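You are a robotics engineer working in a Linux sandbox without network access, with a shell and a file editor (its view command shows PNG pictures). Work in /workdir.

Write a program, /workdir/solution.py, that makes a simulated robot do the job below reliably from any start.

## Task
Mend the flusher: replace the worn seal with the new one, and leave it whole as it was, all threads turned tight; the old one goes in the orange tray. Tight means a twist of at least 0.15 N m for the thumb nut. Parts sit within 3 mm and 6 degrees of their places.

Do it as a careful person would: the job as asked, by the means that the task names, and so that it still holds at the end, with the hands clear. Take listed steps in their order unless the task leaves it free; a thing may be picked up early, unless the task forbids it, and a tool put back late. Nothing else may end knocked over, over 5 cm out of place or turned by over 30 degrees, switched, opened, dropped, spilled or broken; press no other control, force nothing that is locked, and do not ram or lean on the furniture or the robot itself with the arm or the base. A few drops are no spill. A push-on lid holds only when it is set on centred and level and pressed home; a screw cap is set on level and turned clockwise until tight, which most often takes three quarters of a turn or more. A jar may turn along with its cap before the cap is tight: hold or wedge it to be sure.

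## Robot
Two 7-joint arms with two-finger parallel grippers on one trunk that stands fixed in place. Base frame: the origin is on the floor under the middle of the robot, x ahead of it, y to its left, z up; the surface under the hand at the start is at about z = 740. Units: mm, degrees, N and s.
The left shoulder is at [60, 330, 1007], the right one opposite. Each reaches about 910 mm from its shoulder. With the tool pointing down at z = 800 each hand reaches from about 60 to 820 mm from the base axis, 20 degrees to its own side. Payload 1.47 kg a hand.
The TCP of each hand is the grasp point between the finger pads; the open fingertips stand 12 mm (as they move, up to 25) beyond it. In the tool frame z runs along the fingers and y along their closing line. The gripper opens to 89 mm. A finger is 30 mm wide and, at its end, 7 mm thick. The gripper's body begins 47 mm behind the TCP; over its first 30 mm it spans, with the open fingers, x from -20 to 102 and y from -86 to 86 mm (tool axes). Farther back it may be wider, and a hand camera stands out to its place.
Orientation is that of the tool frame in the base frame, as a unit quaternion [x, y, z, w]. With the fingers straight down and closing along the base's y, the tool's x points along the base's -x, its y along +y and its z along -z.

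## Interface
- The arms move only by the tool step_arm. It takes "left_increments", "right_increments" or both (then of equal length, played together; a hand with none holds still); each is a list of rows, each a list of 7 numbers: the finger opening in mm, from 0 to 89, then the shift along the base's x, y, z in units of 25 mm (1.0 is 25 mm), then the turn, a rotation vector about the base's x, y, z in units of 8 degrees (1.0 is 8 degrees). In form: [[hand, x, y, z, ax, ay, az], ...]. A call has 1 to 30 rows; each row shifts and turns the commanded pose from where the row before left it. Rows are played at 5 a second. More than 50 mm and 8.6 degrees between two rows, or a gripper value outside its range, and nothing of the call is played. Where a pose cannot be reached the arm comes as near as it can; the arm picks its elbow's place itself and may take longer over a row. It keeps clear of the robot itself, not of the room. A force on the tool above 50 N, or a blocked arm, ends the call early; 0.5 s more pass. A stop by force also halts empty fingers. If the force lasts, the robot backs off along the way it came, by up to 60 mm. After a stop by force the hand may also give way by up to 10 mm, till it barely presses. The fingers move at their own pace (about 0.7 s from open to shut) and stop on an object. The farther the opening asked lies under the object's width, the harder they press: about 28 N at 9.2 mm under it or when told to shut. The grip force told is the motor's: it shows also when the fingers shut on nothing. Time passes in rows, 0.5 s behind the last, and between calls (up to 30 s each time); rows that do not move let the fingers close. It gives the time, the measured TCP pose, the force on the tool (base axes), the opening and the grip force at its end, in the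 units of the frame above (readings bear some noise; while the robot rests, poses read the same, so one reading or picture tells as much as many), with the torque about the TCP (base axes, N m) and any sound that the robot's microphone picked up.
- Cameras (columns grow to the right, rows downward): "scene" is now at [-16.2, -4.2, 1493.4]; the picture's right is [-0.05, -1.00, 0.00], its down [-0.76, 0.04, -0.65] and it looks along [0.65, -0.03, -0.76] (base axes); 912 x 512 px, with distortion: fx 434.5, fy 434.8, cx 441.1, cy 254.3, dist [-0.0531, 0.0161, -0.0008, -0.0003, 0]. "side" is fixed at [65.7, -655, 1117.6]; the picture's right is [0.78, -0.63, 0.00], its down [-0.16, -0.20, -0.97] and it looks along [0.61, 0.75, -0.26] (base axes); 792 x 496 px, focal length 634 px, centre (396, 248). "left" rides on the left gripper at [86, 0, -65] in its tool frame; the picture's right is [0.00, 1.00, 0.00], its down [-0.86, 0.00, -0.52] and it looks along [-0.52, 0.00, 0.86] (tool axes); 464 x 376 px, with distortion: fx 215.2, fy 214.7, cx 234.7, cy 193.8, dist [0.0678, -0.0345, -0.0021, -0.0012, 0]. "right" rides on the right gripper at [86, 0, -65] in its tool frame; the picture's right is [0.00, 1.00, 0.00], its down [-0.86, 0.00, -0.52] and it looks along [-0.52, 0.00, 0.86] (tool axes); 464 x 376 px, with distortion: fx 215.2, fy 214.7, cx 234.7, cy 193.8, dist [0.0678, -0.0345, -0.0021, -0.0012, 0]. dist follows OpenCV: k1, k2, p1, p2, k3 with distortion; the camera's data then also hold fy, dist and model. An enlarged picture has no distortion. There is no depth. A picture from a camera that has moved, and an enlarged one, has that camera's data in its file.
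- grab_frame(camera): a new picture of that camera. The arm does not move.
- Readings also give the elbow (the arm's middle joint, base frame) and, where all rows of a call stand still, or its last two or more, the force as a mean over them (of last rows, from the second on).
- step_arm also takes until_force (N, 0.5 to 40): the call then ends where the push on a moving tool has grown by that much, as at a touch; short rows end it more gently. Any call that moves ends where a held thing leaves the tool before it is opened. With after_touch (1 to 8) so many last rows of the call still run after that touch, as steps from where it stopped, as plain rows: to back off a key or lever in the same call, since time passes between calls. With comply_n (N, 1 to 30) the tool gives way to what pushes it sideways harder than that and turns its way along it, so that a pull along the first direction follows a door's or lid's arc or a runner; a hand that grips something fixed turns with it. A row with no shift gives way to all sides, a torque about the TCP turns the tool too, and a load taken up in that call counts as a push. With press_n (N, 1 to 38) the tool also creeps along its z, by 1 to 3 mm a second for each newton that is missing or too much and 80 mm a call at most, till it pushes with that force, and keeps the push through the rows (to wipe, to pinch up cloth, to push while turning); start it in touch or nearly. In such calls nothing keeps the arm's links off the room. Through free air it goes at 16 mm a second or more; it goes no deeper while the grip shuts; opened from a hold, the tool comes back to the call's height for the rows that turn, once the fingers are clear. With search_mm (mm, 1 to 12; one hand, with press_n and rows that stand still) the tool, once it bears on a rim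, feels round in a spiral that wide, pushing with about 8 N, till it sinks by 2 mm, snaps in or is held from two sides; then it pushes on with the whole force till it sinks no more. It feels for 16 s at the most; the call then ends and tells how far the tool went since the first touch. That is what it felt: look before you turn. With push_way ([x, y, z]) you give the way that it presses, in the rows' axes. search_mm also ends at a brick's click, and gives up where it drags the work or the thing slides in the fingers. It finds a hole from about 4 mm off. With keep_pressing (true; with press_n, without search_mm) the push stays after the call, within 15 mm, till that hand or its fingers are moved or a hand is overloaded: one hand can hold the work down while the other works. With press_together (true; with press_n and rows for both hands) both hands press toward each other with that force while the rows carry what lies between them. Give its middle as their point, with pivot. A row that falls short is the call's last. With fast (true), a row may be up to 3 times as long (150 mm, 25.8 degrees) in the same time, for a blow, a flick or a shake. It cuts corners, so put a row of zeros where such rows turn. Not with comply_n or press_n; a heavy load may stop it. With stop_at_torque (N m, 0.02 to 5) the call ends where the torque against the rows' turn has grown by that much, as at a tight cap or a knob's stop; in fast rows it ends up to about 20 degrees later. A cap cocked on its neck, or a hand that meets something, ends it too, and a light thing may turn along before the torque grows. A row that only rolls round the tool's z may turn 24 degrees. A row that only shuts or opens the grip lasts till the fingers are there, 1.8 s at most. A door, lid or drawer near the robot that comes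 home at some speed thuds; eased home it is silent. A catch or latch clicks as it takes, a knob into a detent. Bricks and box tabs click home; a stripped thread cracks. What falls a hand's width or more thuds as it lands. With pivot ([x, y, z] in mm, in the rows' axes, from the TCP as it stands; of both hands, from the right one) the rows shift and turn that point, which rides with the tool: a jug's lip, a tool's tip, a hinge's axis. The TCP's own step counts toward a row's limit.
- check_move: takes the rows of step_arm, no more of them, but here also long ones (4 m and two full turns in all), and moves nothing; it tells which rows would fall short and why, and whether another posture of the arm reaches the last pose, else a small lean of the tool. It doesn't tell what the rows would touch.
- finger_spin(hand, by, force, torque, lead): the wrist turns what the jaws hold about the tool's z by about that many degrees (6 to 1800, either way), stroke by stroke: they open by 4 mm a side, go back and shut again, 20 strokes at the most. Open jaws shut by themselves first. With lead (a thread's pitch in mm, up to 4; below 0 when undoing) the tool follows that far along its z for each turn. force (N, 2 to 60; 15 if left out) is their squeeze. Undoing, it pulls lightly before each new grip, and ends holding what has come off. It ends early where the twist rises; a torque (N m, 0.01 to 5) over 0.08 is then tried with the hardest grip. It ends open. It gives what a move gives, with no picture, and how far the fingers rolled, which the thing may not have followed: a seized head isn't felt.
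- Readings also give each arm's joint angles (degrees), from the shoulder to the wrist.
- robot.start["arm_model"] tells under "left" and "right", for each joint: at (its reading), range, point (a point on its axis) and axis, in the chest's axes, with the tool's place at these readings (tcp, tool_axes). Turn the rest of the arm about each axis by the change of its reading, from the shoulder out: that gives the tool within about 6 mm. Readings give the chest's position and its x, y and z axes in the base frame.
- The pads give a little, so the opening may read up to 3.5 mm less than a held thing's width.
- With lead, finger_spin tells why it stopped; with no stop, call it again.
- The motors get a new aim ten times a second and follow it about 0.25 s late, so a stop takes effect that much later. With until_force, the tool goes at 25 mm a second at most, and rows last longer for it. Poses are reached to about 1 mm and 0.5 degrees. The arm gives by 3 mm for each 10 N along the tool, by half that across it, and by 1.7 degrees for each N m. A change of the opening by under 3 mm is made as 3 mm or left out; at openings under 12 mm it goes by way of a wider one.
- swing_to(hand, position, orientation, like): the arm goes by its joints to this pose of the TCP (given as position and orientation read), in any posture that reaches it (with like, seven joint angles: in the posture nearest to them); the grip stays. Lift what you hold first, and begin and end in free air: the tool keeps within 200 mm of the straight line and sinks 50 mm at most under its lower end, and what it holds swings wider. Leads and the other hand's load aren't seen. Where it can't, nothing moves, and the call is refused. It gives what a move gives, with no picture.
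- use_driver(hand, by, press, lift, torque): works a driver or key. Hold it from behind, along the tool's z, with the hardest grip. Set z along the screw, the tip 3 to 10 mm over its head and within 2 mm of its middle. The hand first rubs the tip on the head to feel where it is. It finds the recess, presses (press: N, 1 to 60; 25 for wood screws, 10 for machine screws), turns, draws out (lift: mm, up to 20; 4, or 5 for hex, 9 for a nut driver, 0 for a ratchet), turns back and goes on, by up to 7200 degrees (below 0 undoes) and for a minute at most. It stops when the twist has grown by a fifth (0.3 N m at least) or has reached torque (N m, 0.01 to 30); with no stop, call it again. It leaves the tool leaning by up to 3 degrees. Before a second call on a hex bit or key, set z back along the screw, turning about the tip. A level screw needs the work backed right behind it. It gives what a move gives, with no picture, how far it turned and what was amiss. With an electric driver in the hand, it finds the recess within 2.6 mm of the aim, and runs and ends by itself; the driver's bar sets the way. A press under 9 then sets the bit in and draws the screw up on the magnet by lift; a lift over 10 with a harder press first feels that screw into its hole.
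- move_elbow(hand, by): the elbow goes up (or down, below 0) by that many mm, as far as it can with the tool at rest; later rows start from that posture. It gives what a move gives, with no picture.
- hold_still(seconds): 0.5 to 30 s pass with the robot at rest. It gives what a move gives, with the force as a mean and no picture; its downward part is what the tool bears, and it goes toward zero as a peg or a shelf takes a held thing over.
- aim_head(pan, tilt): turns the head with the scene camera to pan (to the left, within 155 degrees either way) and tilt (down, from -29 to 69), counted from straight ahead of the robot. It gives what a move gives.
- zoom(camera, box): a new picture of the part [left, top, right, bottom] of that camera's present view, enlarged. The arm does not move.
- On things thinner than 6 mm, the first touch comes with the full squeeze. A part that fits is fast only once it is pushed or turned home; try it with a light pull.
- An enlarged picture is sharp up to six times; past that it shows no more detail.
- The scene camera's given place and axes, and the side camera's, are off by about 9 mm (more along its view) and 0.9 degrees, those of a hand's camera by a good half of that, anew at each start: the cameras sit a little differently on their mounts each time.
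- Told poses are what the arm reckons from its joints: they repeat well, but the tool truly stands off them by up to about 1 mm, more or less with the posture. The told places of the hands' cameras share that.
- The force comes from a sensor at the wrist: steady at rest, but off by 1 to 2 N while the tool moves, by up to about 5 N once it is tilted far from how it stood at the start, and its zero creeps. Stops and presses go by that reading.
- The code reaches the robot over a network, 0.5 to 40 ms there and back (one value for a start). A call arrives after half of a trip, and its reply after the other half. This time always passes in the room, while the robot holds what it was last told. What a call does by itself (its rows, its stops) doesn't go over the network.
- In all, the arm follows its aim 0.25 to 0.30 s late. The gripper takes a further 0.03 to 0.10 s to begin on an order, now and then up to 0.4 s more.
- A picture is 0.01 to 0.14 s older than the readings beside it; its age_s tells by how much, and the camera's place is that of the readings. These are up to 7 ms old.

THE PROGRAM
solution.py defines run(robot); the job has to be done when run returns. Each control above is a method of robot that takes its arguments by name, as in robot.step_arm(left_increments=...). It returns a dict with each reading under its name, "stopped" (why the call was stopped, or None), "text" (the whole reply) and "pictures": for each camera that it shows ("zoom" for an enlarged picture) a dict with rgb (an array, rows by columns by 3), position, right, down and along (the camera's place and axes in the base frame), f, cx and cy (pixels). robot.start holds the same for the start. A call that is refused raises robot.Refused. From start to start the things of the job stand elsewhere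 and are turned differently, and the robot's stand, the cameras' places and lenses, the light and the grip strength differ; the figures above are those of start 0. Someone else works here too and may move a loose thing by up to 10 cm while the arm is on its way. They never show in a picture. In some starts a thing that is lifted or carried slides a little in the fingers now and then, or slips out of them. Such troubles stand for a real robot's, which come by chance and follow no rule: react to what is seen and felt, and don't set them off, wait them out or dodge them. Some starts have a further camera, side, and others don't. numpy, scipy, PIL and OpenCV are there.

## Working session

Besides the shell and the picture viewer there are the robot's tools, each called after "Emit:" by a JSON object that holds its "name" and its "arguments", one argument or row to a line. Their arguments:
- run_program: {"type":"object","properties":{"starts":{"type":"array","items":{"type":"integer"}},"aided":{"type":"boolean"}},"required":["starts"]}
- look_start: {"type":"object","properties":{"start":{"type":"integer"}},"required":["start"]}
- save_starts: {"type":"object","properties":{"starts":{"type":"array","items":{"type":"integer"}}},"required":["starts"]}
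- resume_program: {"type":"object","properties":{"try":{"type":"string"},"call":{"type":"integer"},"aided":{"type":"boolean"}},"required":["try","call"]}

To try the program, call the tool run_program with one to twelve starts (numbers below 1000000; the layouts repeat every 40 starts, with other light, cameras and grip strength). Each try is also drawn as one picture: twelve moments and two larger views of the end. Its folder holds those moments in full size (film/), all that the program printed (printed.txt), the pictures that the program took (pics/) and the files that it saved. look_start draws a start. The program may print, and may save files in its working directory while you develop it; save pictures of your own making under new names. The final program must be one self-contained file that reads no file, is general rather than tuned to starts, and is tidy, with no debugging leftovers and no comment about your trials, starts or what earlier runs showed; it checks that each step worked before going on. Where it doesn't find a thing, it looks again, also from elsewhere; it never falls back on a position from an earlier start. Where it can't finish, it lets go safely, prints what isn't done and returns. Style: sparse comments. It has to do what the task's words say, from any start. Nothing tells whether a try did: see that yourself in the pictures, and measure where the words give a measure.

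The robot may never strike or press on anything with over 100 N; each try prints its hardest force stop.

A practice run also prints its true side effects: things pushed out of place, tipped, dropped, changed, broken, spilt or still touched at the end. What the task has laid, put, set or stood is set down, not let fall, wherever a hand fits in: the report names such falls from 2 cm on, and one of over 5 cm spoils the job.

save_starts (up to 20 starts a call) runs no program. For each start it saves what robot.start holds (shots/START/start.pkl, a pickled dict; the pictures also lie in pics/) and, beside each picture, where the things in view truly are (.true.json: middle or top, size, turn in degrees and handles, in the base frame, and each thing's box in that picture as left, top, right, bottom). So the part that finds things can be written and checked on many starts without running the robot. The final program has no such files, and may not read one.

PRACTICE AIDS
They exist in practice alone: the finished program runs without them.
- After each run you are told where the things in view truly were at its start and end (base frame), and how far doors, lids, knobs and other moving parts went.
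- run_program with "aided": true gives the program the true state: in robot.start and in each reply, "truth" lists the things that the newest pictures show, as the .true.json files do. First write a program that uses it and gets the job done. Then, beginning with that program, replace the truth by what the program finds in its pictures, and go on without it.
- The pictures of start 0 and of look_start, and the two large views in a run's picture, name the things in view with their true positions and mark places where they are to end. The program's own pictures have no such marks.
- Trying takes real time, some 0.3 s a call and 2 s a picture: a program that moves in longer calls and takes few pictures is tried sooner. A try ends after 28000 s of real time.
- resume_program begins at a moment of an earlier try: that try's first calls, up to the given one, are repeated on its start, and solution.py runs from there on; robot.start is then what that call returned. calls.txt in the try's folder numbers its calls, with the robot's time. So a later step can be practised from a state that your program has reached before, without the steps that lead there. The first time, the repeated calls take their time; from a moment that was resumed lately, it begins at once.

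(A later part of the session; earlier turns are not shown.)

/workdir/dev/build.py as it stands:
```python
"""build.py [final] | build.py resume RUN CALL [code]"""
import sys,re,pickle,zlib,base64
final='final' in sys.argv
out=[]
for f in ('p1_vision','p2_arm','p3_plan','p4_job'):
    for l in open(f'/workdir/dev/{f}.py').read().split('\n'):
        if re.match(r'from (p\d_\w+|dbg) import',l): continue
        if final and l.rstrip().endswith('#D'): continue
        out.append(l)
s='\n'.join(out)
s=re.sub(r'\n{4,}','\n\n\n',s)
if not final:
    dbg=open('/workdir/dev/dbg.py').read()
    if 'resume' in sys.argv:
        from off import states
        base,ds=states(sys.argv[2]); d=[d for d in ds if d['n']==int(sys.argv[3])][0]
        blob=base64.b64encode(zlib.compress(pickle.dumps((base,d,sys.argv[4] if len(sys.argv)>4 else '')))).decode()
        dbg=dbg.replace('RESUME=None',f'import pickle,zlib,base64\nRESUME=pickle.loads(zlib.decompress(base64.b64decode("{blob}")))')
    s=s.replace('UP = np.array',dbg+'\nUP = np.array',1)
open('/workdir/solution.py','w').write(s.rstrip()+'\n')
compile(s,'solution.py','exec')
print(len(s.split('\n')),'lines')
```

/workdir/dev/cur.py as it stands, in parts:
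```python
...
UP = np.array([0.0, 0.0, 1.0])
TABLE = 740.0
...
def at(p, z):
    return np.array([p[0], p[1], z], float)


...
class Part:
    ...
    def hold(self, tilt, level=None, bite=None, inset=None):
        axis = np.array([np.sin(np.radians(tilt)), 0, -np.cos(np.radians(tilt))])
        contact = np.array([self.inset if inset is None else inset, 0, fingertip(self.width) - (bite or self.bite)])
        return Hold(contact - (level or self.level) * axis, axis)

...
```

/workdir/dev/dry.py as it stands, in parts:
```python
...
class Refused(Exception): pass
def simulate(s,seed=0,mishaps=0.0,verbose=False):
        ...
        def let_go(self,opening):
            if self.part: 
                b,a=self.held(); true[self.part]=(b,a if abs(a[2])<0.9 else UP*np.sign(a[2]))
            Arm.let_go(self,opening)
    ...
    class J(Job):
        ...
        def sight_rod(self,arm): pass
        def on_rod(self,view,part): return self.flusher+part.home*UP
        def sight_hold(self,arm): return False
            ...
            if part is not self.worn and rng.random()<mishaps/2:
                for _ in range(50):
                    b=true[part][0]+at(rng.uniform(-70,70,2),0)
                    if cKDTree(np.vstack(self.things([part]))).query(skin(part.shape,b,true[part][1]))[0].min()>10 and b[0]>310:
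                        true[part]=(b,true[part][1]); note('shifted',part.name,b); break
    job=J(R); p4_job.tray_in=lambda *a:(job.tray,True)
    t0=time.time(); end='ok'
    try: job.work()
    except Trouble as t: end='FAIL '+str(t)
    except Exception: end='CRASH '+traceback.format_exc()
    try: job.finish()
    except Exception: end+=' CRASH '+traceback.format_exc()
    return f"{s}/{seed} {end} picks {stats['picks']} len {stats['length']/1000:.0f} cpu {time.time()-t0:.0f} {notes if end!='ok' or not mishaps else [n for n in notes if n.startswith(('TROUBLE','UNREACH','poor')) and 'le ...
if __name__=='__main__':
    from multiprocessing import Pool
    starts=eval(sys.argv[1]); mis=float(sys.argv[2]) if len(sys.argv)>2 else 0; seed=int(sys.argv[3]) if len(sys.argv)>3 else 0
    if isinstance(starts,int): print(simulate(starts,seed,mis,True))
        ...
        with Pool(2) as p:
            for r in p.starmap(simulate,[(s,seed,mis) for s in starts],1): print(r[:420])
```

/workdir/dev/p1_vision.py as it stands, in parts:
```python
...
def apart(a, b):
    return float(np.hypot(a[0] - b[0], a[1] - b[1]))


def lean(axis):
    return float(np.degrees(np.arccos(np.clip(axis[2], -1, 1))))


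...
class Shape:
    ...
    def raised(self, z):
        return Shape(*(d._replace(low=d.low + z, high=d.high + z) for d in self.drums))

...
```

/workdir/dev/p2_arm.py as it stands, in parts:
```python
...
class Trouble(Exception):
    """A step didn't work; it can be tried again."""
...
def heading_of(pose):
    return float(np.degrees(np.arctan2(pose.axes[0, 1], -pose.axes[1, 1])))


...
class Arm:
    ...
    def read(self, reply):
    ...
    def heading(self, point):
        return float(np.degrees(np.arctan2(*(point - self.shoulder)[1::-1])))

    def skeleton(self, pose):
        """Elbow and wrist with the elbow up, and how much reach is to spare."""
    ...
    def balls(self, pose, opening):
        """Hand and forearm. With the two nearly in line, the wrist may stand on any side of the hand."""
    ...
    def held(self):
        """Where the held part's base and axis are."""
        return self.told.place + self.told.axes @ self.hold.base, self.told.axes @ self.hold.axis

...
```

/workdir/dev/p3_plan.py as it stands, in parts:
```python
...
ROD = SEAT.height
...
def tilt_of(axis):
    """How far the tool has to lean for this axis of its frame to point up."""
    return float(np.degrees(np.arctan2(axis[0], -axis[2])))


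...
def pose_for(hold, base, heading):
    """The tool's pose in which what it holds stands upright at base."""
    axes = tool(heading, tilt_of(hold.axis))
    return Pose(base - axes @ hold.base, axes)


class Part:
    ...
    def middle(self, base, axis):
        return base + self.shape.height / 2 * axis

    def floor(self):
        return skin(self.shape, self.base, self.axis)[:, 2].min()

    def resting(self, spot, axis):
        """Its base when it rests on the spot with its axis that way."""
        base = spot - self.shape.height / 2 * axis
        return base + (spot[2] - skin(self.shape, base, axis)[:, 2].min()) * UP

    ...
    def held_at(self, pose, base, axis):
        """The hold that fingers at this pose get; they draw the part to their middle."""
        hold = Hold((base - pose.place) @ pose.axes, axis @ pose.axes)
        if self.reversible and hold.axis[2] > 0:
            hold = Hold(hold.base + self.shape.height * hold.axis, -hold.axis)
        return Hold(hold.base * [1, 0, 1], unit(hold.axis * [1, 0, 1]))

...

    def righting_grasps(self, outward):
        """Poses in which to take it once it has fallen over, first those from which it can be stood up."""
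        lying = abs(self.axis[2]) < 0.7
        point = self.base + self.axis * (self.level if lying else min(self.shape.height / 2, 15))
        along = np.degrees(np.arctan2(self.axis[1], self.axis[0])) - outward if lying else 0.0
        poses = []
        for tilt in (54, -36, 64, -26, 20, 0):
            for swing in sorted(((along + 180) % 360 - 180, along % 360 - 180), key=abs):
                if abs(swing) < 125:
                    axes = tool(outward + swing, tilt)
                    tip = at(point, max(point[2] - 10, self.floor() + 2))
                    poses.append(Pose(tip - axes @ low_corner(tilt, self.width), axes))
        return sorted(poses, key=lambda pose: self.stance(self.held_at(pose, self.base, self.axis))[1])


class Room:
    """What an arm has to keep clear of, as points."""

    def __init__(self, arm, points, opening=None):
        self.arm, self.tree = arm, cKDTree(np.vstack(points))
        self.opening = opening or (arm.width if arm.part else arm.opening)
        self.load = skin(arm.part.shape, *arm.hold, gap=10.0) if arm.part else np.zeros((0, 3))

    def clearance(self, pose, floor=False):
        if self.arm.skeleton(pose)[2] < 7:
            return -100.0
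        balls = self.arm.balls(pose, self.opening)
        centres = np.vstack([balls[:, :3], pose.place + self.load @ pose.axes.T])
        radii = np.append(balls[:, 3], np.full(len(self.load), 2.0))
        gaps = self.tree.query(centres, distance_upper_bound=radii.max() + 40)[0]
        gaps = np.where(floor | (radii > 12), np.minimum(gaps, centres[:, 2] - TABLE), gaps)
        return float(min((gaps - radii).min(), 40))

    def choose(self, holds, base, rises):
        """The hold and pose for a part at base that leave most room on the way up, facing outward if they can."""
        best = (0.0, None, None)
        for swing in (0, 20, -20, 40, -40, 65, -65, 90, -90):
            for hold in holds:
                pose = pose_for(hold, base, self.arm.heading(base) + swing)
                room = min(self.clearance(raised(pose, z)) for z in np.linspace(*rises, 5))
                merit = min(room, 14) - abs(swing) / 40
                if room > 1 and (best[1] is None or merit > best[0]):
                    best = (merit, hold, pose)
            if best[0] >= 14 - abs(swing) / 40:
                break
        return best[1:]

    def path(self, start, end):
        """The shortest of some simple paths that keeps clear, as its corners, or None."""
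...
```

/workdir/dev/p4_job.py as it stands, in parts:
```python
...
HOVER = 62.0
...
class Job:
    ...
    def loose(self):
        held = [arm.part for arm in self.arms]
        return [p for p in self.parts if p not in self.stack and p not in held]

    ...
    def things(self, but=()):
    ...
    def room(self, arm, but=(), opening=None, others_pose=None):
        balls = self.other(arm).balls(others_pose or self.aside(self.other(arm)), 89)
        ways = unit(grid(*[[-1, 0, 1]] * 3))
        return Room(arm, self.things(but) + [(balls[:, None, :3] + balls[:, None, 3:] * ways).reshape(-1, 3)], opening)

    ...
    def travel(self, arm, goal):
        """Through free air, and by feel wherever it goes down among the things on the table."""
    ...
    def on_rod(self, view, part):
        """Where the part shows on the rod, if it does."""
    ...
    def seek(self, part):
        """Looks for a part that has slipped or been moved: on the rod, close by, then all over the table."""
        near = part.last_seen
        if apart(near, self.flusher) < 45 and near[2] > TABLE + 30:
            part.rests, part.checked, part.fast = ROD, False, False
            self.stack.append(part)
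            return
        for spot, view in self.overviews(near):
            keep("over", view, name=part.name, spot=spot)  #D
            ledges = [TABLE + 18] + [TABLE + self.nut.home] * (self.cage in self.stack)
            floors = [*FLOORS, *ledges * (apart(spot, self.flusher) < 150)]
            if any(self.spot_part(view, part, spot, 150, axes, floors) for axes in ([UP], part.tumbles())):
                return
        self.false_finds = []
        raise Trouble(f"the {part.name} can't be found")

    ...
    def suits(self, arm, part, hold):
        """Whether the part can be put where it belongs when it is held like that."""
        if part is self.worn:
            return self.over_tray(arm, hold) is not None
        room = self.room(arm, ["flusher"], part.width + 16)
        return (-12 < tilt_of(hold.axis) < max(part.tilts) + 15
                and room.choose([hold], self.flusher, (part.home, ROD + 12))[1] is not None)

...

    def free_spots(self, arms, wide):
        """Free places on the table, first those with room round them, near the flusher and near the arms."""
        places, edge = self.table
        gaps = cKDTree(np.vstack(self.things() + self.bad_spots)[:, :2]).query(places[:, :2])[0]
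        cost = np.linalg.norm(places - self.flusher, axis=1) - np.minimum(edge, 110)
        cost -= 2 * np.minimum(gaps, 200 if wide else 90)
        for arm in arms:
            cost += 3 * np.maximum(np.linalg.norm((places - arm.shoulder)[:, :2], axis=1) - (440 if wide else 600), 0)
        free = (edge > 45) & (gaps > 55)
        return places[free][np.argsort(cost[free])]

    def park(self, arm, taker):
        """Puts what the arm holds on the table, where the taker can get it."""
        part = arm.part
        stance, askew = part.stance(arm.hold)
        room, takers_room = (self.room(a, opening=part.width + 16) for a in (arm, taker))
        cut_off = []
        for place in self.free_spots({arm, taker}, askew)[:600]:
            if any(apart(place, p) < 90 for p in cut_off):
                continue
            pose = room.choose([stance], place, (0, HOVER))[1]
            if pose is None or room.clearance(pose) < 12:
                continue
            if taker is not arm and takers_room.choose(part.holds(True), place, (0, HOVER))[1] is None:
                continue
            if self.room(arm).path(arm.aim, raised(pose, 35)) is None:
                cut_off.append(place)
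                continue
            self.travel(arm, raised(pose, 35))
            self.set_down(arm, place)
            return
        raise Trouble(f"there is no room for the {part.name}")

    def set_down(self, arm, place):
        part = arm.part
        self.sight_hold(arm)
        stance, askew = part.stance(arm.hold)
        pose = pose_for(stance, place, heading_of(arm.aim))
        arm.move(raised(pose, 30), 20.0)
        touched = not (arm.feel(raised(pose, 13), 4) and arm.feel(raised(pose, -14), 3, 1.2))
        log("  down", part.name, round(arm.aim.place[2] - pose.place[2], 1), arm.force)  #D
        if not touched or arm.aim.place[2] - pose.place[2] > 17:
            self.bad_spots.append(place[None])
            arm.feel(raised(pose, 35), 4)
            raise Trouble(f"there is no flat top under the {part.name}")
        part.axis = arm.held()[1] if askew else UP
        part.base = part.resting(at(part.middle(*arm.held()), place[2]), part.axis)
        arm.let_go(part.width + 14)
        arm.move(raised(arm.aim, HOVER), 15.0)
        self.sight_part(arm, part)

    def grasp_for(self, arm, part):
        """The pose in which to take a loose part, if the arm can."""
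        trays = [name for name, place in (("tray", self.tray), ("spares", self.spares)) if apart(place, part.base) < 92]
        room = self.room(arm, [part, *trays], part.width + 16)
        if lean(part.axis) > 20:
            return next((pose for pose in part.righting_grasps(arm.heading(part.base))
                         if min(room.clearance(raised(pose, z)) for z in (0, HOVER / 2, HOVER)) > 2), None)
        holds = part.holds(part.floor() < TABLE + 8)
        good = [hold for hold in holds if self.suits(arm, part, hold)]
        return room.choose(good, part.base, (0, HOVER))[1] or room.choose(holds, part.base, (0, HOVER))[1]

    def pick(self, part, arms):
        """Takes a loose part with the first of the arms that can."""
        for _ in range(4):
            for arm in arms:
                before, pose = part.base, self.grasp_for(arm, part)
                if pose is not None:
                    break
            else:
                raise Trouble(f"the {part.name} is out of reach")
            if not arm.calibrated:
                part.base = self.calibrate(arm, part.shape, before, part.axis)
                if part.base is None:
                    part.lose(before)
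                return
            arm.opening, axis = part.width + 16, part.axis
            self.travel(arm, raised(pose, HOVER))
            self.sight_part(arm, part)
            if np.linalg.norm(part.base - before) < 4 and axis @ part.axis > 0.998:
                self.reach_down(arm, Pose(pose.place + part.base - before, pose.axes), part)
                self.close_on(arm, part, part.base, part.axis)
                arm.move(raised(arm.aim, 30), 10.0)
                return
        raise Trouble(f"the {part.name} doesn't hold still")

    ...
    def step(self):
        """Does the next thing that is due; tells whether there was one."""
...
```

```bash
cd /workdir; for r in 018_start22 019_start16 019_start27; do n=$(grep "float has left" runs/$r/log.txt | head -1 | sed 's/\[\([0-9]*\) .*/\1/'); echo $r $n; awk -v n=$n '$1>=n-6 && $1<=n' runs/$r/trace.txt | sed 's/ T\[[^]]*\]//; s/ j\[[^]]*\]//' | cut -c1-260; grep -A3 "float has left" runs/$r/log.txt | cut -c1-160; done
```

```text
018_start22 123
117 351.6 step_arm left n17 g60 d[ -0.    0.2 -84.1] p[706.2, 188.0, 844.0] F[0.5, -0.7, -0.2] w59.7 None []
118 352.5 step_arm left n1 g32 d[0. 0. 0.] p[706.2, 188.0, 844.7] F[0.3, -0.2, 0.3] w43.7 None []
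119 353.5 step_arm left n2 g32 d[-0.8  0.2  0.9] p[706.1, 187.9, 845.8] F[0.4, -0.3, -0.2] w43.7 None []
120 357.4 step_arm left n17 g32 d[ 0.   0.  82.1] p[705.9, 188.5, 927.2] F[0.3, -0.4, -0.4] w43.7 None []
121 358.8 step_arm left n4 g32 d[-68.3 -79.    0. ] p[637.1, 109.9, 927.0] F[0.6, -0.1, 0.1] w43.7 None []
122 360.3 step_arm left n4 g32 d[-68.1 -79.1 -29.1] p[568.6, 29.4, 898.1] F[0.5, -0.3, -0.3] w43.7 None []
123 363.5 step_arm left n19 g32 d[  0.2   0.3 -90.1] p[568.7, 29.9, 834.2] F[0.4, -0.3, -0.3] w31.6 stopped in row 14 (left hand): the held thing left the tool; the commanded pose is now the measured one []
[123 364s] TROUBLE the float has left the hand
[123 364s] STEP ['lift tube'] []
[125 365s]   spot float 150 1 (0.76, (0.0), ([0., 0., 1.]), 'err [-0.1  0.1  0. ]')
[125 365s] STEP ['lift tube'] []
019_start16 239
234 549.2 step_arm left n1 g60 d[-0.  -0.3  0. ] p[532.3, 248.4, 835.1] F[-0.2, 0.1, 0.6] w60.0 None []
235 552.4 step_arm left n13 g60 d[ -1.6   1.2 -63.3] p[530.0, 249.7, 770.8] F[-0.7, 0.2, 0.6] w60.0 None []
236 553.6 step_arm left n1 g32 d[0. 0. 0.] p[530.9, 249.6, 771.0] F[-0.2, 0.2, 1.0] w43.9 None []
237 554.8 step_arm left n3 g32 d[ 0.  0. 30.] p[530.4, 250.3, 800.9] F[-0.6, -0.1, 0.8] w43.9 None []
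238 556.2 step_arm left n4 g32 d[ 0.  0. 90.] p[530.0, 250.0, 891.5] F[-0.5, 0.3, 1.0] w43.2 None []
239 557.0 step_arm left n4 g32 d[ 74.2 -65.5  37.5] p[538.2, 243.2, 894.9] F[-0.5, 0.4, 0.7] w32.0 stopped in row 1 (left hand): the held thing left the tool; the commanded pose is now the measured one ['heard: thud']
[239 557s] TROUBLE the float has left the hand
[239 557s] STEP ['lift tube'] []
[241 558s]   spot float 150 1 (0.84, (0.0), ([0., 0., 1.]), 'err [0.8 1.3 0. ]')
[241 558s] STEP ['lift tube'] []
019_start27 124
118 360.0 step_arm left n17 g60 d[  0.    0.  -84.3] p[676.4, 92.8, 842.5] F[-0.2, -0.5, -0.1] w59.5 None []
119 361.2 step_arm left n1 g32 d[0. 0. 0.] p[676.4, 92.8, 842.6] F[-0.1, -0.5, -0.1] w44.0 None []
120 362.1 step_arm left n2 g32 d[-0.2  0.1 -1.2] p[676.6, 92.8, 842.5] F[-0.2, -0.5, 1.6] w44.0 None []
121 366.1 step_arm left n17 g32 d[ 0.   0.  84.2] p[676.3, 92.3, 926.2] F[-0.2, -0.4, -0.4] w44.0 None []
122 367.5 step_arm left n4 g32 d[-93.3  48.7   0. ] p[582.6, 142.0, 926.1] F[-0.5, -0.1, -0.1] w44.0 None []
123 368.8 step_arm left n4 g32 d[-93.2  48.5 -31. ] p[489.3, 190.5, 895.3] F[-0.2, -0.4, -0.2] w44.0 None []
124 372.3 step_arm left n18 g32 d[  0.1  -0.1 -89.9] p[489.9, 190.1, 819.4] F[0.1, -0.3, 0.0] w31.5 stopped in row 16 (left hand): the held thing left the tool; the commanded pose is now the measured one []
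[124 372s] TROUBLE the float has left the hand
[124 372s] STEP ['lift tube'] []
[126 373s]   spot float 150 1 (0.79, (0.0), ([0., 0., 1.]), 'err [-0.7 -1.1  0. ]')
[126 373s] STEP ['lift tube'] []
```

```bash
cd /workdir/dev; cat > ed.py <<'E'
class F:
    def __init__(s,name): s.name='/workdir/dev/'+name; s.s=open(s.name).read()
    def rep(s,a,b,n=1):
        assert s.s.count(a)==n,(a,s.s.count(a))
        s.s=s.s.replace(a,b); s.save()
    def block(s,start,end,new):
        i=s.s.index(start); j=s.s.index(end,i+1) if end else len(s.s)
        s.s=s.s[:i]+new+s.s[j:]; s.save()
    def save(s): open(s.name,'w').write(s.s)
E
python3 - <<'E'
from ed import F
p=F('p3_plan.py'); j=F('p4_job.py')
p.rep('''    def __init__(self, arm, points, opening=None):''','''    def __init__(self, arm, points, opening, laden):''')
p.rep("gap=10.0) if arm.part else np.zeros((0, 3))","gap=10.0) if laden else np.zeros((0, 3))")
p.block('''        gaps = self.tree.query(centres,''','''    def choose(''','''        gaps = self.tree.query(centres, distance_upper_bound=radii.max() + 40)[0] - radii
        heights = (centres[:, 2] - TABLE - np.minimum(radii, 60))[floor | (radii > 12)]
        return float(min(gaps.min(), heights.min() * (1 if floor else 2), 40))

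''')
p.rep("for tilt in (54, -36, 64, -26, 20, 0):","for tilt in (55, -35, 61, -29, 0, 20, -20, 38):")
p.rep('''    def righting_grasps(self, outward):''','''    def put(self, pose, hold, floor):
        """Notes how it rests once it is let go from that pose."""
        base, axis = pose.place + pose.axes @ hold.base, pose.axes @ hold.axis
        self.axis = axis if lean(axis) > 20 else UP
        self.base = self.resting(at(self.middle(base, axis), floor), self.axis)

    def askew_after(self, grasp):
        return self.stance(self.held_at(grasp, self.base, self.axis))[1]

    def righting_grasps(self, outward):''')
p.rep("key=lambda pose: self.stance(self.held_at(pose, self.base, self.axis))[1])","key=self.askew_after)")
j.rep('''        return Room(arm, self.things(but) + [(balls[:, None, :3] + balls[:, None, 3:] * ways).reshape(-1, 3)], opening)''',
'''        points = self.things(but) + [(balls[:, None, :3] + balls[:, None, 3:] * ways).reshape(-1, 3)]
        return Room(arm, points, opening, arm.part and arm.part not in but)''')
j.block("    def free_spots(","    def set_down(",'''    def free_spots(self, arms, wide):
        """Free places on the table, first those with room round them, near the flusher and handy for the arms."""
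        places, edge = self.table
        gaps = cKDTree(np.vstack(self.things() + self.bad_spots)[:, :2]).query(places[:, :2])[0]
        cost = np.linalg.norm(places - self.flusher, axis=1) - np.minimum(edge, 110)
        cost -= 2 * np.minimum(gaps, 200 if wide else 90)
        for arm in arms:
            away = np.linalg.norm((places - arm.shoulder)[:, :2], axis=1)
            cost += 3 * np.abs(away - np.clip(away, *((430, 490) if wide else (330, 600))))
        free = (edge > 45) & (gaps > 55)
        return places[free][np.argsort(cost[free])]

    def park(self, arm, taker):
        """Puts what the arm holds on the table, where the taker can get it and, if need be, right it."""
        part = arm.part
        stance, askew = part.stance(arm.hold)
        room, unfit = self.room(arm, opening=part.width + 16), []
        for place in self.free_spots({arm, taker}, askew or abs(tilt_of(stance.axis) - 10) > 40):
            if any(apart(place, p) < 50 for p in unfit):
                continue
            pose = room.choose([stance], place, (0, HOVER))[1]
            if pose is None or room.clearance(pose) < 12:
                continue
            part.put(pose, arm.hold, TABLE)
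            grasp = self.grasp_for(taker, part)
            if grasp and part.askew_after(grasp) < max(askew, 1) and self.room(arm).path(arm.aim, raised(pose, 35)):
                self.travel(arm, raised(pose, 35))
                self.set_down(arm, place)
                return
            unfit.append(place)
        raise Trouble(f"there is no room for the {part.name}")

''')
j.rep('''        stance, askew = part.stance(arm.hold)
        pose = pose_for(stance, place, heading_of(arm.aim))''','''        pose = pose_for(part.stance(arm.hold)[0], place, heading_of(arm.aim))''')
j.block("        part.axis = arm.held()[1] if askew","        arm.let_go(part.width + 14)","        part.put(arm.told, arm.hold, place[2])\n")
E
export OMP_NUM_THREADS=1 OPENBLAS_NUM_THREADS=1; time python3 dry.py '[0,2,4,6,10,11,12,13,15,20,27,28,29,30,31,32,34,35,36,39]' 0.12 1 | grep -v "ok picks.*\[\]" | cut -c1-150
```

```text
2/1 FAIL there is no room for the float picks 9 len 7 cpu 48 ['drop float [631. 204. 762.] [-10.   3.   0.]', 'TROUBLE the float has left the hand', '
10/1 FAIL the float is out of reach picks 8 len 11 cpu 2 ['drop valve cage [ 747. -229.  740.] [ 0.  0. 10.]', 'TROUBLE the valve cage has left the ha
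12/1 FAIL the lift tube is out of reach picks 9 len 10 cpu 2 ['drop rod cap [545.  49. 757.] [ -0.  -0. -10.]', 'TROUBLE the rod cap has left the hand
32/1 FAIL the left arm has no clear path picks 8 len 8 cpu 3 ['drop lift tube [562. -31. 762.] [ 9. -3. -2.]', 'TROUBLE the lift tube has left the han
34/1 FAIL the right arm has no clear path picks 7 len 11 cpu 9 ['second arm', 'drop lift tube [373.  70. 762.] [ 9. -3. -2.]', 'TROUBLE the lift tube 
35/1 FAIL the worn seal is out of reach picks 6 len 9 cpu 4 ['drop lift tube [ 369. -480.  762.] [ 0. 10. -2.]', 'TROUBLE the lift tube has left the h
real	0m54.869s
user	1m46.954s
sys	0m0.179s
```

```bash
cd /workdir/dev; python3 - <<'E'
from ed import F
d=F('dry.py')
d.rep("    except Trouble as t: end='FAIL '+str(t)\n","    except Trouble as t:\n        end='FAIL '+str(t)\n        if verbose=='job': return job\n")
E
cat > t17.py <<'E'
import dry,sys,io,contextlib
from p4_job import *
for s in (32,34,2):
    with contextlib.redirect_stdout(io.StringIO()): job=dry.simulate(s,1,0.12,'job')
    arm=job.arm
    print(s,'aim',arm.aim.place,round(heading_of(arm.aim)),[(p.name,p.base) for p in job.loose()],job.flusher)
    if arm.part:
        part=arm.part; st,ask=part.stance(arm.hold); print('tilt',tilt_of(st.axis),ask)
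        room=job.room(arm,opening=part.width+16)
        for place in job.free_spots({arm},True)[:6]:
            pose=room.choose([st],place,(0,HOVER))[1]
            if pose: part.put(pose,arm.hold,TABLE)
            print(place,pose and (room.clearance(pose),part.axis*10,job.grasp_for(arm,part) is not None,job.room(arm).path(arm.aim,raised(pose,35)) is not None))
        continue
    part=job.tube; pose=job.grasp_for(arm,part); room=job.room(arm)
    print('grasp',pose.place,round(heading_of(pose)),round(arm.heading(pose.place)),round(tilt_of(UP@pose.axes)))
    print([(z,round(room.clearance(raised(pose,z),True)),round(arm.skeleton(raised(pose,z))[2])) for z in range(62,500,40)])
    print([(z,round(room.clearance(raised(arm.aim,z),True))) for z in range(0,300,40)])
E
python3 t17.py
```

```text
32 aim [639.  22. 980.] -28 [('worn seal', array([ 686., -172.,  744.])), ('float', array([490., 160., 740.])), ('valve cage', array([610., 140., 740.])), ('thumb nut', array([530., -40., 740.])), ('rod cap', array([530.,  60., 740.]))] [667.   7. 740.]Traceback (most recent call last):
  File "/workdir/dev/t17.py", line 15, in <module>
    part=job.tube; pose=job.grasp_for(arm,part); room=job.room(arm)
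                        ~~~~~~~~~~~~~^^^^^^^^^^
  File "/workdir/dev/p4_job.py", line 581, in grasp_for
    trays = [name for name, place in (("tray", self.tray), ("spares", self.spares)) if apart(place, part.base) < 92]
                                                                                       ~~~~~^^^^^^^^^^^^^^^^^^
  File "/workdir/dev/p1_vision.py", line 31, in apart
    return float(np.hypot(a[0] - b[0], a[1] - b[1]))
                                 ~^^^
TypeError: 'NoneType' object is not subscriptable
```

```bash
cd /workdir/dev; export OMP_NUM_THREADS=1; for s in 32 34; do python3 dry.py $s 0.12 1 | tail -9 | cut -c1-120; done
```

```text
    down left worn seal [ 686. -172.  744.] [ 0.  0. 10.]
    grip left new seal [635. 420. 754.] tilt 34 swing 0
    grip left lift tube [430.   0. 740.] tilt 0 swing 0
    drop lift tube [562. -31. 762.] [ 9. -3. -2.]
    TROUBLE the lift tube has left the hand
    TROUBLE the left arm has no clear path
    TROUBLE the left arm has no clear path
    TROUBLE the left arm has no clear path
32/1 FAIL the left arm has no clear path picks 8 len 8 cpu 3 ['drop lift tube [562. -31. 762.] [ 9. -3. -2.]', 'TROUBLE 
    drop lift tube [373.  70. 762.] [ 9. -3. -2.]
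    TROUBLE the lift tube has left the hand
    grip left worn seal [ 662. -174.  790.] tilt 34 swing -40
    down left worn seal [627. 151. 744.] [ 0.  0. 10.]
    grip right new seal [ 633. -403.  754.] tilt 34 swing 65
    TROUBLE the right arm has no clear path
    TROUBLE the right arm has no clear path
    TROUBLE the right arm has no clear path
34/1 FAIL the right arm has no clear path picks 7 len 11 cpu 9 ['second arm', 'drop lift tube [373.  70. 762.] [ 9. -3. 
```

```bash
cd /workdir/dev; cat > t17.py <<'E'
import dry,sys,io,contextlib
from p4_job import *
for s in (34,2):
    with contextlib.redirect_stdout(io.StringIO()): job=dry.simulate(s,1,0.12,'job')
    arm=job.arm
    print(s,'aim',arm.aim.place,round(heading_of(arm.aim)),[(p.name,p.base) for p in job.loose()],job.flusher)
    if s==2:
        part=arm.part; st,ask=part.stance(arm.hold); print('tilt',tilt_of(st.axis),ask)
        room=job.room(arm,opening=part.width+16)
        for place in job.free_spots({arm},True)[:6]:
            pose=room.choose([st],place,(0,HOVER))[1]
            if pose: part.put(pose,arm.hold,TABLE)
            print(place,pose and (room.clearance(pose),part.axis*10,job.grasp_for(arm,part) is not None,job.room(arm).path(arm.aim,raised(pose,35)) is not None))
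        continue
    def route(arm,pose):
        room=job.room(arm)
        print('goal',pose.place,round(heading_of(pose)),round(arm.heading(pose.place)),round(tilt_of(UP@pose.axes)))
        print([(z,round(room.clearance(raised(pose,z),True)),round(arm.skeleton(raised(pose,z))[2])) for z in range(0,300,40)])
        print([(z,round(room.clearance(raised(arm.aim,z),True))) for z in range(0,300,40)])
        raise Trouble()
    job.route=route
    try: job.step()
    except Trouble: pass
E
python3 t17.py
```

```text
34 aim [ 661. -179.  928.] 80 [('worn seal', array([627., 151., 744.])), ('lift tube', array([373.,  70., 762.])), ('float', array([ 730., -280.,  740.])), ('valve cage', array([670., -60., 740.])), ('thumb nut', array([ 590., -260.,  740.])), ('rod cap', array([590., -60., 740.]))] [ 662. -174.  740.]
goal [398.  64. 834.] -15 49 55
[(0, 5, 255), (40, 3, 256), (80, 3, 254), (120, -1, 248), (160, -10, 238), (200, 20, 224), (240, 40, 207), (280, 40, 187)]
[(0, 24), (40, 40), (80, 40), (120, 40), (160, 40), (200, 40), (240, 40), (280, 40)]
2 aim [612. 209. 810.] -15 [('worn seal', array([ 627., -190.,  744.])), ('valve cage', array([390., 200., 740.])), ('thumb nut', array([410., 380., 740.])), ('rod cap', array([570., 140., 740.]))] [513. 275. 740.]
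tilt 61.0 0
[390. -20. 740.] None
[410.   0. 740.] None
[430.   0. 740.] None
[430.  20. 740.] None
[390.   0. 740.] None
[450.  40. 740.] None
```

```bash
cd /workdir/dev; python3 - <<'E'
from ed import F
p=F('p3_plan.py'); j=F('p4_job.py')
p.rep("for tilt in (55, -35, 61, -29, 0, 20, -20, 38):","for tilt in (55, -35, 60, -39, 0, 20, -20, 38):")
j.block("    def grasp_for(","            if not arm.calibrated:\n                part.base","""    def grasps(self, arm, part):
        \"\"\"Poses in which the arm can take a loose part, the best first.\"\"\"
        trays = [name for name, place in (("tray", self.tray), ("spares", self.spares)) if apart(place, part.base) < 92]
        room = self.room(arm, [part, *trays], part.width + 16)
        if lean(part.axis) > 20:
            poses = (pose for pose in part.righting_grasps(arm.heading(part.base))
                     if min(room.clearance(raised(pose, z)) for z in (0, HOVER / 2, HOVER)) > 2)
        else:
            holds = part.holds(part.floor() < TABLE + 8)
            good = [hold for hold in holds if self.suits(arm, part, hold)]
            poses = (room.choose(some, part.base, (0, HOVER))[1] for some in (good, *([hold] for hold in holds)))
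        return filter(None, poses)

    def way_to(self, part, arms):
        \"\"\"The first of the arms that can get to a loose part, and its grasp.\"\"\"
        return next(((arm, pose) for arm in arms for pose in self.grasps(arm, part)
                     if self.room(arm).path(arm.aim, raised(pose, HOVER)) is not None), (None, None))

    def pick(self, part, arms):
        for _ in range(4):
            before, (arm, pose) = part.base, self.way_to(part, arms)
            if arm is None:
                raise Trouble(f"the {part.name} is out of reach")
""")
j.rep("grasp = self.grasp_for(taker, part)","grasp = next(self.grasps(taker, part), None)")
j.rep("            part.rests, part.checked, part.fast = ROD, False, False\n","            part.rests, part.checked, part.fast = max(ROD + 12 - part.shape.height, part.home), False, False\n")
d=F('dry.py')
d.rep("        def on_rod(self,view,part): return self.flusher+part.home*UP","        def on_rod(self,view,part): return self.flusher+part.home*UP if part not in true or apart(true[part][0],self.flusher)<10 else None")
d.rep("            for r in p.starmap(simulate,[(s,seed,mis) for s in starts],1): print(r[:420])","            for r in p.starmap(simulate,[(s,k,mis) for s in starts for k in ([seed] if isinstance(seed,int) else seed)],1): print(r[:520])")
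d.rep("seed=int(sys.argv[3])","seed=eval(sys.argv[3])")
d.rep("{notes if end!='ok' or not mishaps else","{[n for n in notes if not n.startswith(('TROUBLE','second'))][-3:] if end!='ok' or not mishaps else")
E
export OMP_NUM_THREADS=1 OPENBLAS_NUM_THREADS=1; time python3 dry.py 'range(40)' 0.07 'range(1,5)' > /tmp/dry.txt;  grep -v "ok picks.*\[\]" /tmp/dry.txt| cut -c1-220; wc -l /tmp/dry.txt
```

```text
0/3 ok picks 14 len 11 cpu 2 ["TROUBLE the new seal isn't on the rod", "TROUBLE the valve cage isn't on the rod"]
1/2 ok picks 19 len 18 cpu 7 ["TROUBLE the lift tube isn't on the rod", "TROUBLE the float isn't on the rod"]
1/3 FAIL the float is out of reach picks 9 len 8 cpu 3 ['drop valve cage [491. 213. 769.] [-9.  5.  0.]', 'drop float [532. 124. 762.] [-7.  7.  0.]']
2/2 ok picks 15 len 12 cpu 3 ["TROUBLE the thumb nut isn't on the rod"]
2/4 ok picks 17 len 14 cpu 3 ["TROUBLE the float isn't on the rod", "TROUBLE the valve cage isn't on the rod", "TROUBLE the rod cap isn't on the rod"]
3/1 ok picks 17 len 17 cpu 3 ["TROUBLE the float isn't on the rod"]
3/2 FAIL the thumb nut is out of reach picks 16 len 16 cpu 2 ['drop thumb nut [579.  88. 754.] [-10.   3.   0.]', 'drop thumb nut [531. 215. 740.] [ 0.  0. 10.]', 'drop thumb nut [568.  17. 754.] [-3. 10.  0.]']
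4/1 ok picks 17 len 11 cpu 3 ["TROUBLE the lift tube isn't on the rod"]
4/3 FAIL the float is out of reach picks 12 len 10 cpu 2 ['drop lift tube [564. 144. 740.] [ 0.  0. 10.]', 'drop worn seal [561. -24. 740.] [ 0.  0. 10.]', 'drop float [440.  20. 762.] [-5.  9.  0.]']
4/4 ok picks 16 len 13 cpu 4 ["TROUBLE the lift tube isn't on the rod"]
5/3 ok picks 13 len 10 cpu 2 ["TROUBLE the new seal isn't on the rod"]
7/1 ok picks 17 len 14 cpu 3 ["TROUBLE the new seal isn't on the rod"]
7/2 ok picks 19 len 16 cpu 3 ["TROUBLE the lift tube isn't on the rod"]
7/4 ok picks 16 len 12 cpu 3 ["TROUBLE the lift tube isn't on the rod", "TROUBLE the valve cage isn't on the rod"]
8/2 FAIL the valve cage is out of reach picks 12 len 10 cpu 2 ['drop lift tube [627. 279. 794.] [ -0.  -0. -10.]', 'drop valve cage [641. 170. 769.] [ 9. -5.  0.]']
8/4 ok picks 19 len 14 cpu 4 ["TROUBLE the lift tube isn't on the rod"]
10/1 FAIL the float is out of reach picks 8 len 11 cpu 2 ['drop valve cage [ 747. -229.  740.] [ 0.  0. 10.]', 'drop float [ 648. -181.  762.] [10.  0.  0.]']
10/2 FAIL the float is out of reach picks 9 len 17 cpu 4 ['drop thumb nut [ 619. -122.  755.] [10.  3.  0.]', 'drop float [657.  -2. 762.] [-10.   3.   0.]', 'drop lift tube [415. 196. 740.] [ 0.  0. 10.]']
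11/3 ok picks 16 len 12 cpu 4 ["TROUBLE the lift tube isn't on the rod"]
11/4 FAIL the lift tube is out of reach picks 7 len 6 cpu 3 ['drop lift tube [429. 305. 762.] [ 0. 10. -2.]']
12/4 ok picks 15 len 16 cpu 2 ["TROUBLE the new seal isn't on the rod", "TROUBLE the float isn't on the rod"]
13/2 FAIL the float is out of reach picks 8 len 13 cpu 4 ['drop float [ 723. -312.  762.] [-10.   3.   0.]']
13/3 FAIL the new seal is out of reach picks 7 len 11 cpu 3 ['drop float [ 638. -225.  762.] [-10.   3.   0.]', 'drop new seal [ 592. -178.  740.] [ 0.  0. 10.]']
13/4 FAIL the lift tube is out of reach picks 7 len 10 cpu 14 ['drop rod cap [ 632. -219.  751.] [ 0. 10.  0.]', 'drop lift tube [ 448. -399.  762.] [ 9.  3. -2.]']
14/4 ok picks 13 len 11 cpu 3 ["TROUBLE the valve cage isn't on the rod"]
15/1 ok picks 14 len 11 cpu 2 ["TROUBLE the lift tube isn't on the rod"]
16/1 ok picks 16 len 13 cpu 3 ["TROUBLE the valve cage isn't on the rod"]
16/4 ok picks 16 len 12 cpu 3 ["TROUBLE the rod cap isn't on the rod"]
17/1 ok picks 14 len 11 cpu 2 ["TROUBLE the valve cage isn't on the rod", "TROUBLE the thumb nut isn't on the rod"]
17/4 ok picks 13 len 11 cpu 2 ["TROUBLE the thumb nut isn't on the rod"]
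19/2 ok picks 18 len 15 cpu 4 ["TROUBLE the lift tube isn't on the rod", "TROUBLE the float isn't on the rod", "TROUBLE the thumb nut isn't on the rod"]
19/3 ok picks 16 len 12 cpu 2 ["TROUBLE the float isn't on the rod"]
19/4 ok picks 14 len 13 cpu 2 ["TROUBLE the valve cage isn't on the rod"]
20/4 ok picks 17 len 12 cpu 3 ["TROUBLE the new seal isn't on the rod", "TROUBLE the rod cap isn't on the rod"]
22/1 ok picks 13 len 11 cpu 3 ["TROUBLE the rod cap isn't on the rod"]
23/2 ok picks 20 len 21 cpu 4 ["TROUBLE the lift tube isn't on the rod", "TROUBLE the lift tube isn't on the rod"]
23/4 ok picks 14 len 15 cpu 2 ["TROUBLE the new seal isn't on the rod", "TROUBLE the new seal isn't on the rod"]
24/1 ok picks 13 len 10 cpu 2 ["TROUBLE the lift tube isn't on the rod"]
24/4 ok picks 14 len 11 cpu 2 ["TROUBLE the thumb nut isn't on the rod"]
25/2 ok picks 13 len 10 cpu 2 ["TROUBLE the valve cage isn't on the rod"]
25/3 ok picks 14 len 11 cpu 3 ["TROUBLE the thumb nut isn't on the rod"]
25/4 FAIL the lift tube is out of reach picks 7 len 6 cpu 2 ['drop lift tube [529.  29. 762.] [ 8.  5. -2.]']
26/3 ok picks 15 len 11 cpu 2 ["TROUBLE the lift tube isn't on the rod"]
26/4 ok picks 16 len 12 cpu 2 ["TROUBLE the thumb nut isn't on the rod", "TROUBLE the thumb nut isn't on the rod"]
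27/1 ok picks 21 len 22 cpu 3 ["TROUBLE the new seal isn't on the rod"]
27/2 ok picks 17 len 17 cpu 3 ["TROUBLE the new seal isn't on the rod"]
28/1 ok picks 16 len 12 cpu 3 ["TROUBLE the new seal isn't on the rod", "TROUBLE the lift tube isn't on the rod"]
28/3 ok picks 13 len 10 cpu 2 ["TROUBLE the float isn't on the rod"]
28/4 ok picks 14 len 11 cpu 3 ["TROUBLE the new seal isn't on the rod", "TROUBLE the new seal isn't on the rod"]
29/1 FAIL the lift tube is out of reach picks 7 len 6 cpu 2 ['drop lift tube [620. 252. 794.] [ -0.  -0. -10.]']
29/4 ok picks 14 len 12 cpu 3 ["TROUBLE the valve cage isn't on the rod"]
30/1 ok picks 16 len 11 cpu 3 ["TROUBLE the rod cap isn't on the rod"]
30/2 ok picks 16 len 11 cpu 3 ["TROUBLE the valve cage isn't on the rod"]
30/4 FAIL the rod cap is out of reach picks 15 len 11 cpu 4 ['drop lift tube [659. 312. 762.] [ 9.  3. -2.]', 'drop rod cap [531. 291. 740.] [ 0.  0. 10.]']
31/1 ok picks 16 len 11 cpu 3 ["TROUBLE the valve cage isn't on the rod"]
31/4 FAIL the lift tube is out of reach picks 7 len 6 cpu 2 ['drop rod cap [500. 220. 751.] [ -0. -10.   0.]', 'drop lift tube [488. 241. 762.] [ 5.  8. -2.]']
32/1 ok picks 15 len 12 cpu 3 ["TROUBLE the lift tube isn't on the rod"]
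33/1 FAIL the rod cap is out of reach picks 12 len 15 cpu 2 ['drop rod cap [609. 177. 751.] [5. 9. 0.]']
34/1 FAIL there is no room for the lift tube picks 8 len 12 cpu 32 ['drop lift tube [373.  70. 762.] [ 9. -3. -2.]']
34/2 ok picks 14 len 16 cpu 4 ["TROUBLE the new seal isn't on the rod"]
34/3 ok picks 15 len 17 cpu 8 ["TROUBLE the thumb nut isn't on the rod"]
36/2 ok picks 16 len 14 cpu 2 ["TROUBLE the valve cage isn't on the rod", "TROUBLE the rod cap isn't on the rod"]
37/1 ok picks 15 len 16 cpu 2 ["TROUBLE the rod cap isn't on the rod"]
38/1 FAIL the float is out of reach picks 9 len 13 cpu 3 ['drop float [ 720. -227.  762.] [10.  3.  0.]']
38/2 ok picks 15 len 17 cpu 5 ["TROUBLE the lift tube isn't on the rod"]
38/3 FAIL the right arm has no clear path picks 19 len 16 cpu 17 ['drop lift tube [518.  30. 762.] [-3.  9. -2.]', 'drop lift tube [645. -58. 794.] [ -0.  -0. -10.]', 'shifted lift tube [ 342. -558.  762.]']
38/4 ok picks 15 len 19 cpu 15 ["TROUBLE the new seal isn't on the rod", "TROUBLE the rod cap isn't on the rod"]
39/1 ok picks 14 len 11 cpu 2 ["TROUBLE the lift tube isn't on the rod"]
39/2 ok picks 17 len 12 cpu 3 ["TROUBLE the lift tube isn't on the rod"]
39/4 ok picks 20 len 14 cpu 4 ["TROUBLE the lift tube isn't on the rod", "TROUBLE the float isn't on the rod", "TROUBLE the thumb nut isn't on the rod"]
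160 /tmp/dry.txt
real	4m15.086s
user	8m23.469s
sys	0m0.341s
```

```bash
cd /workdir/dev; python3 build.py
```

```text
1643 lines
```

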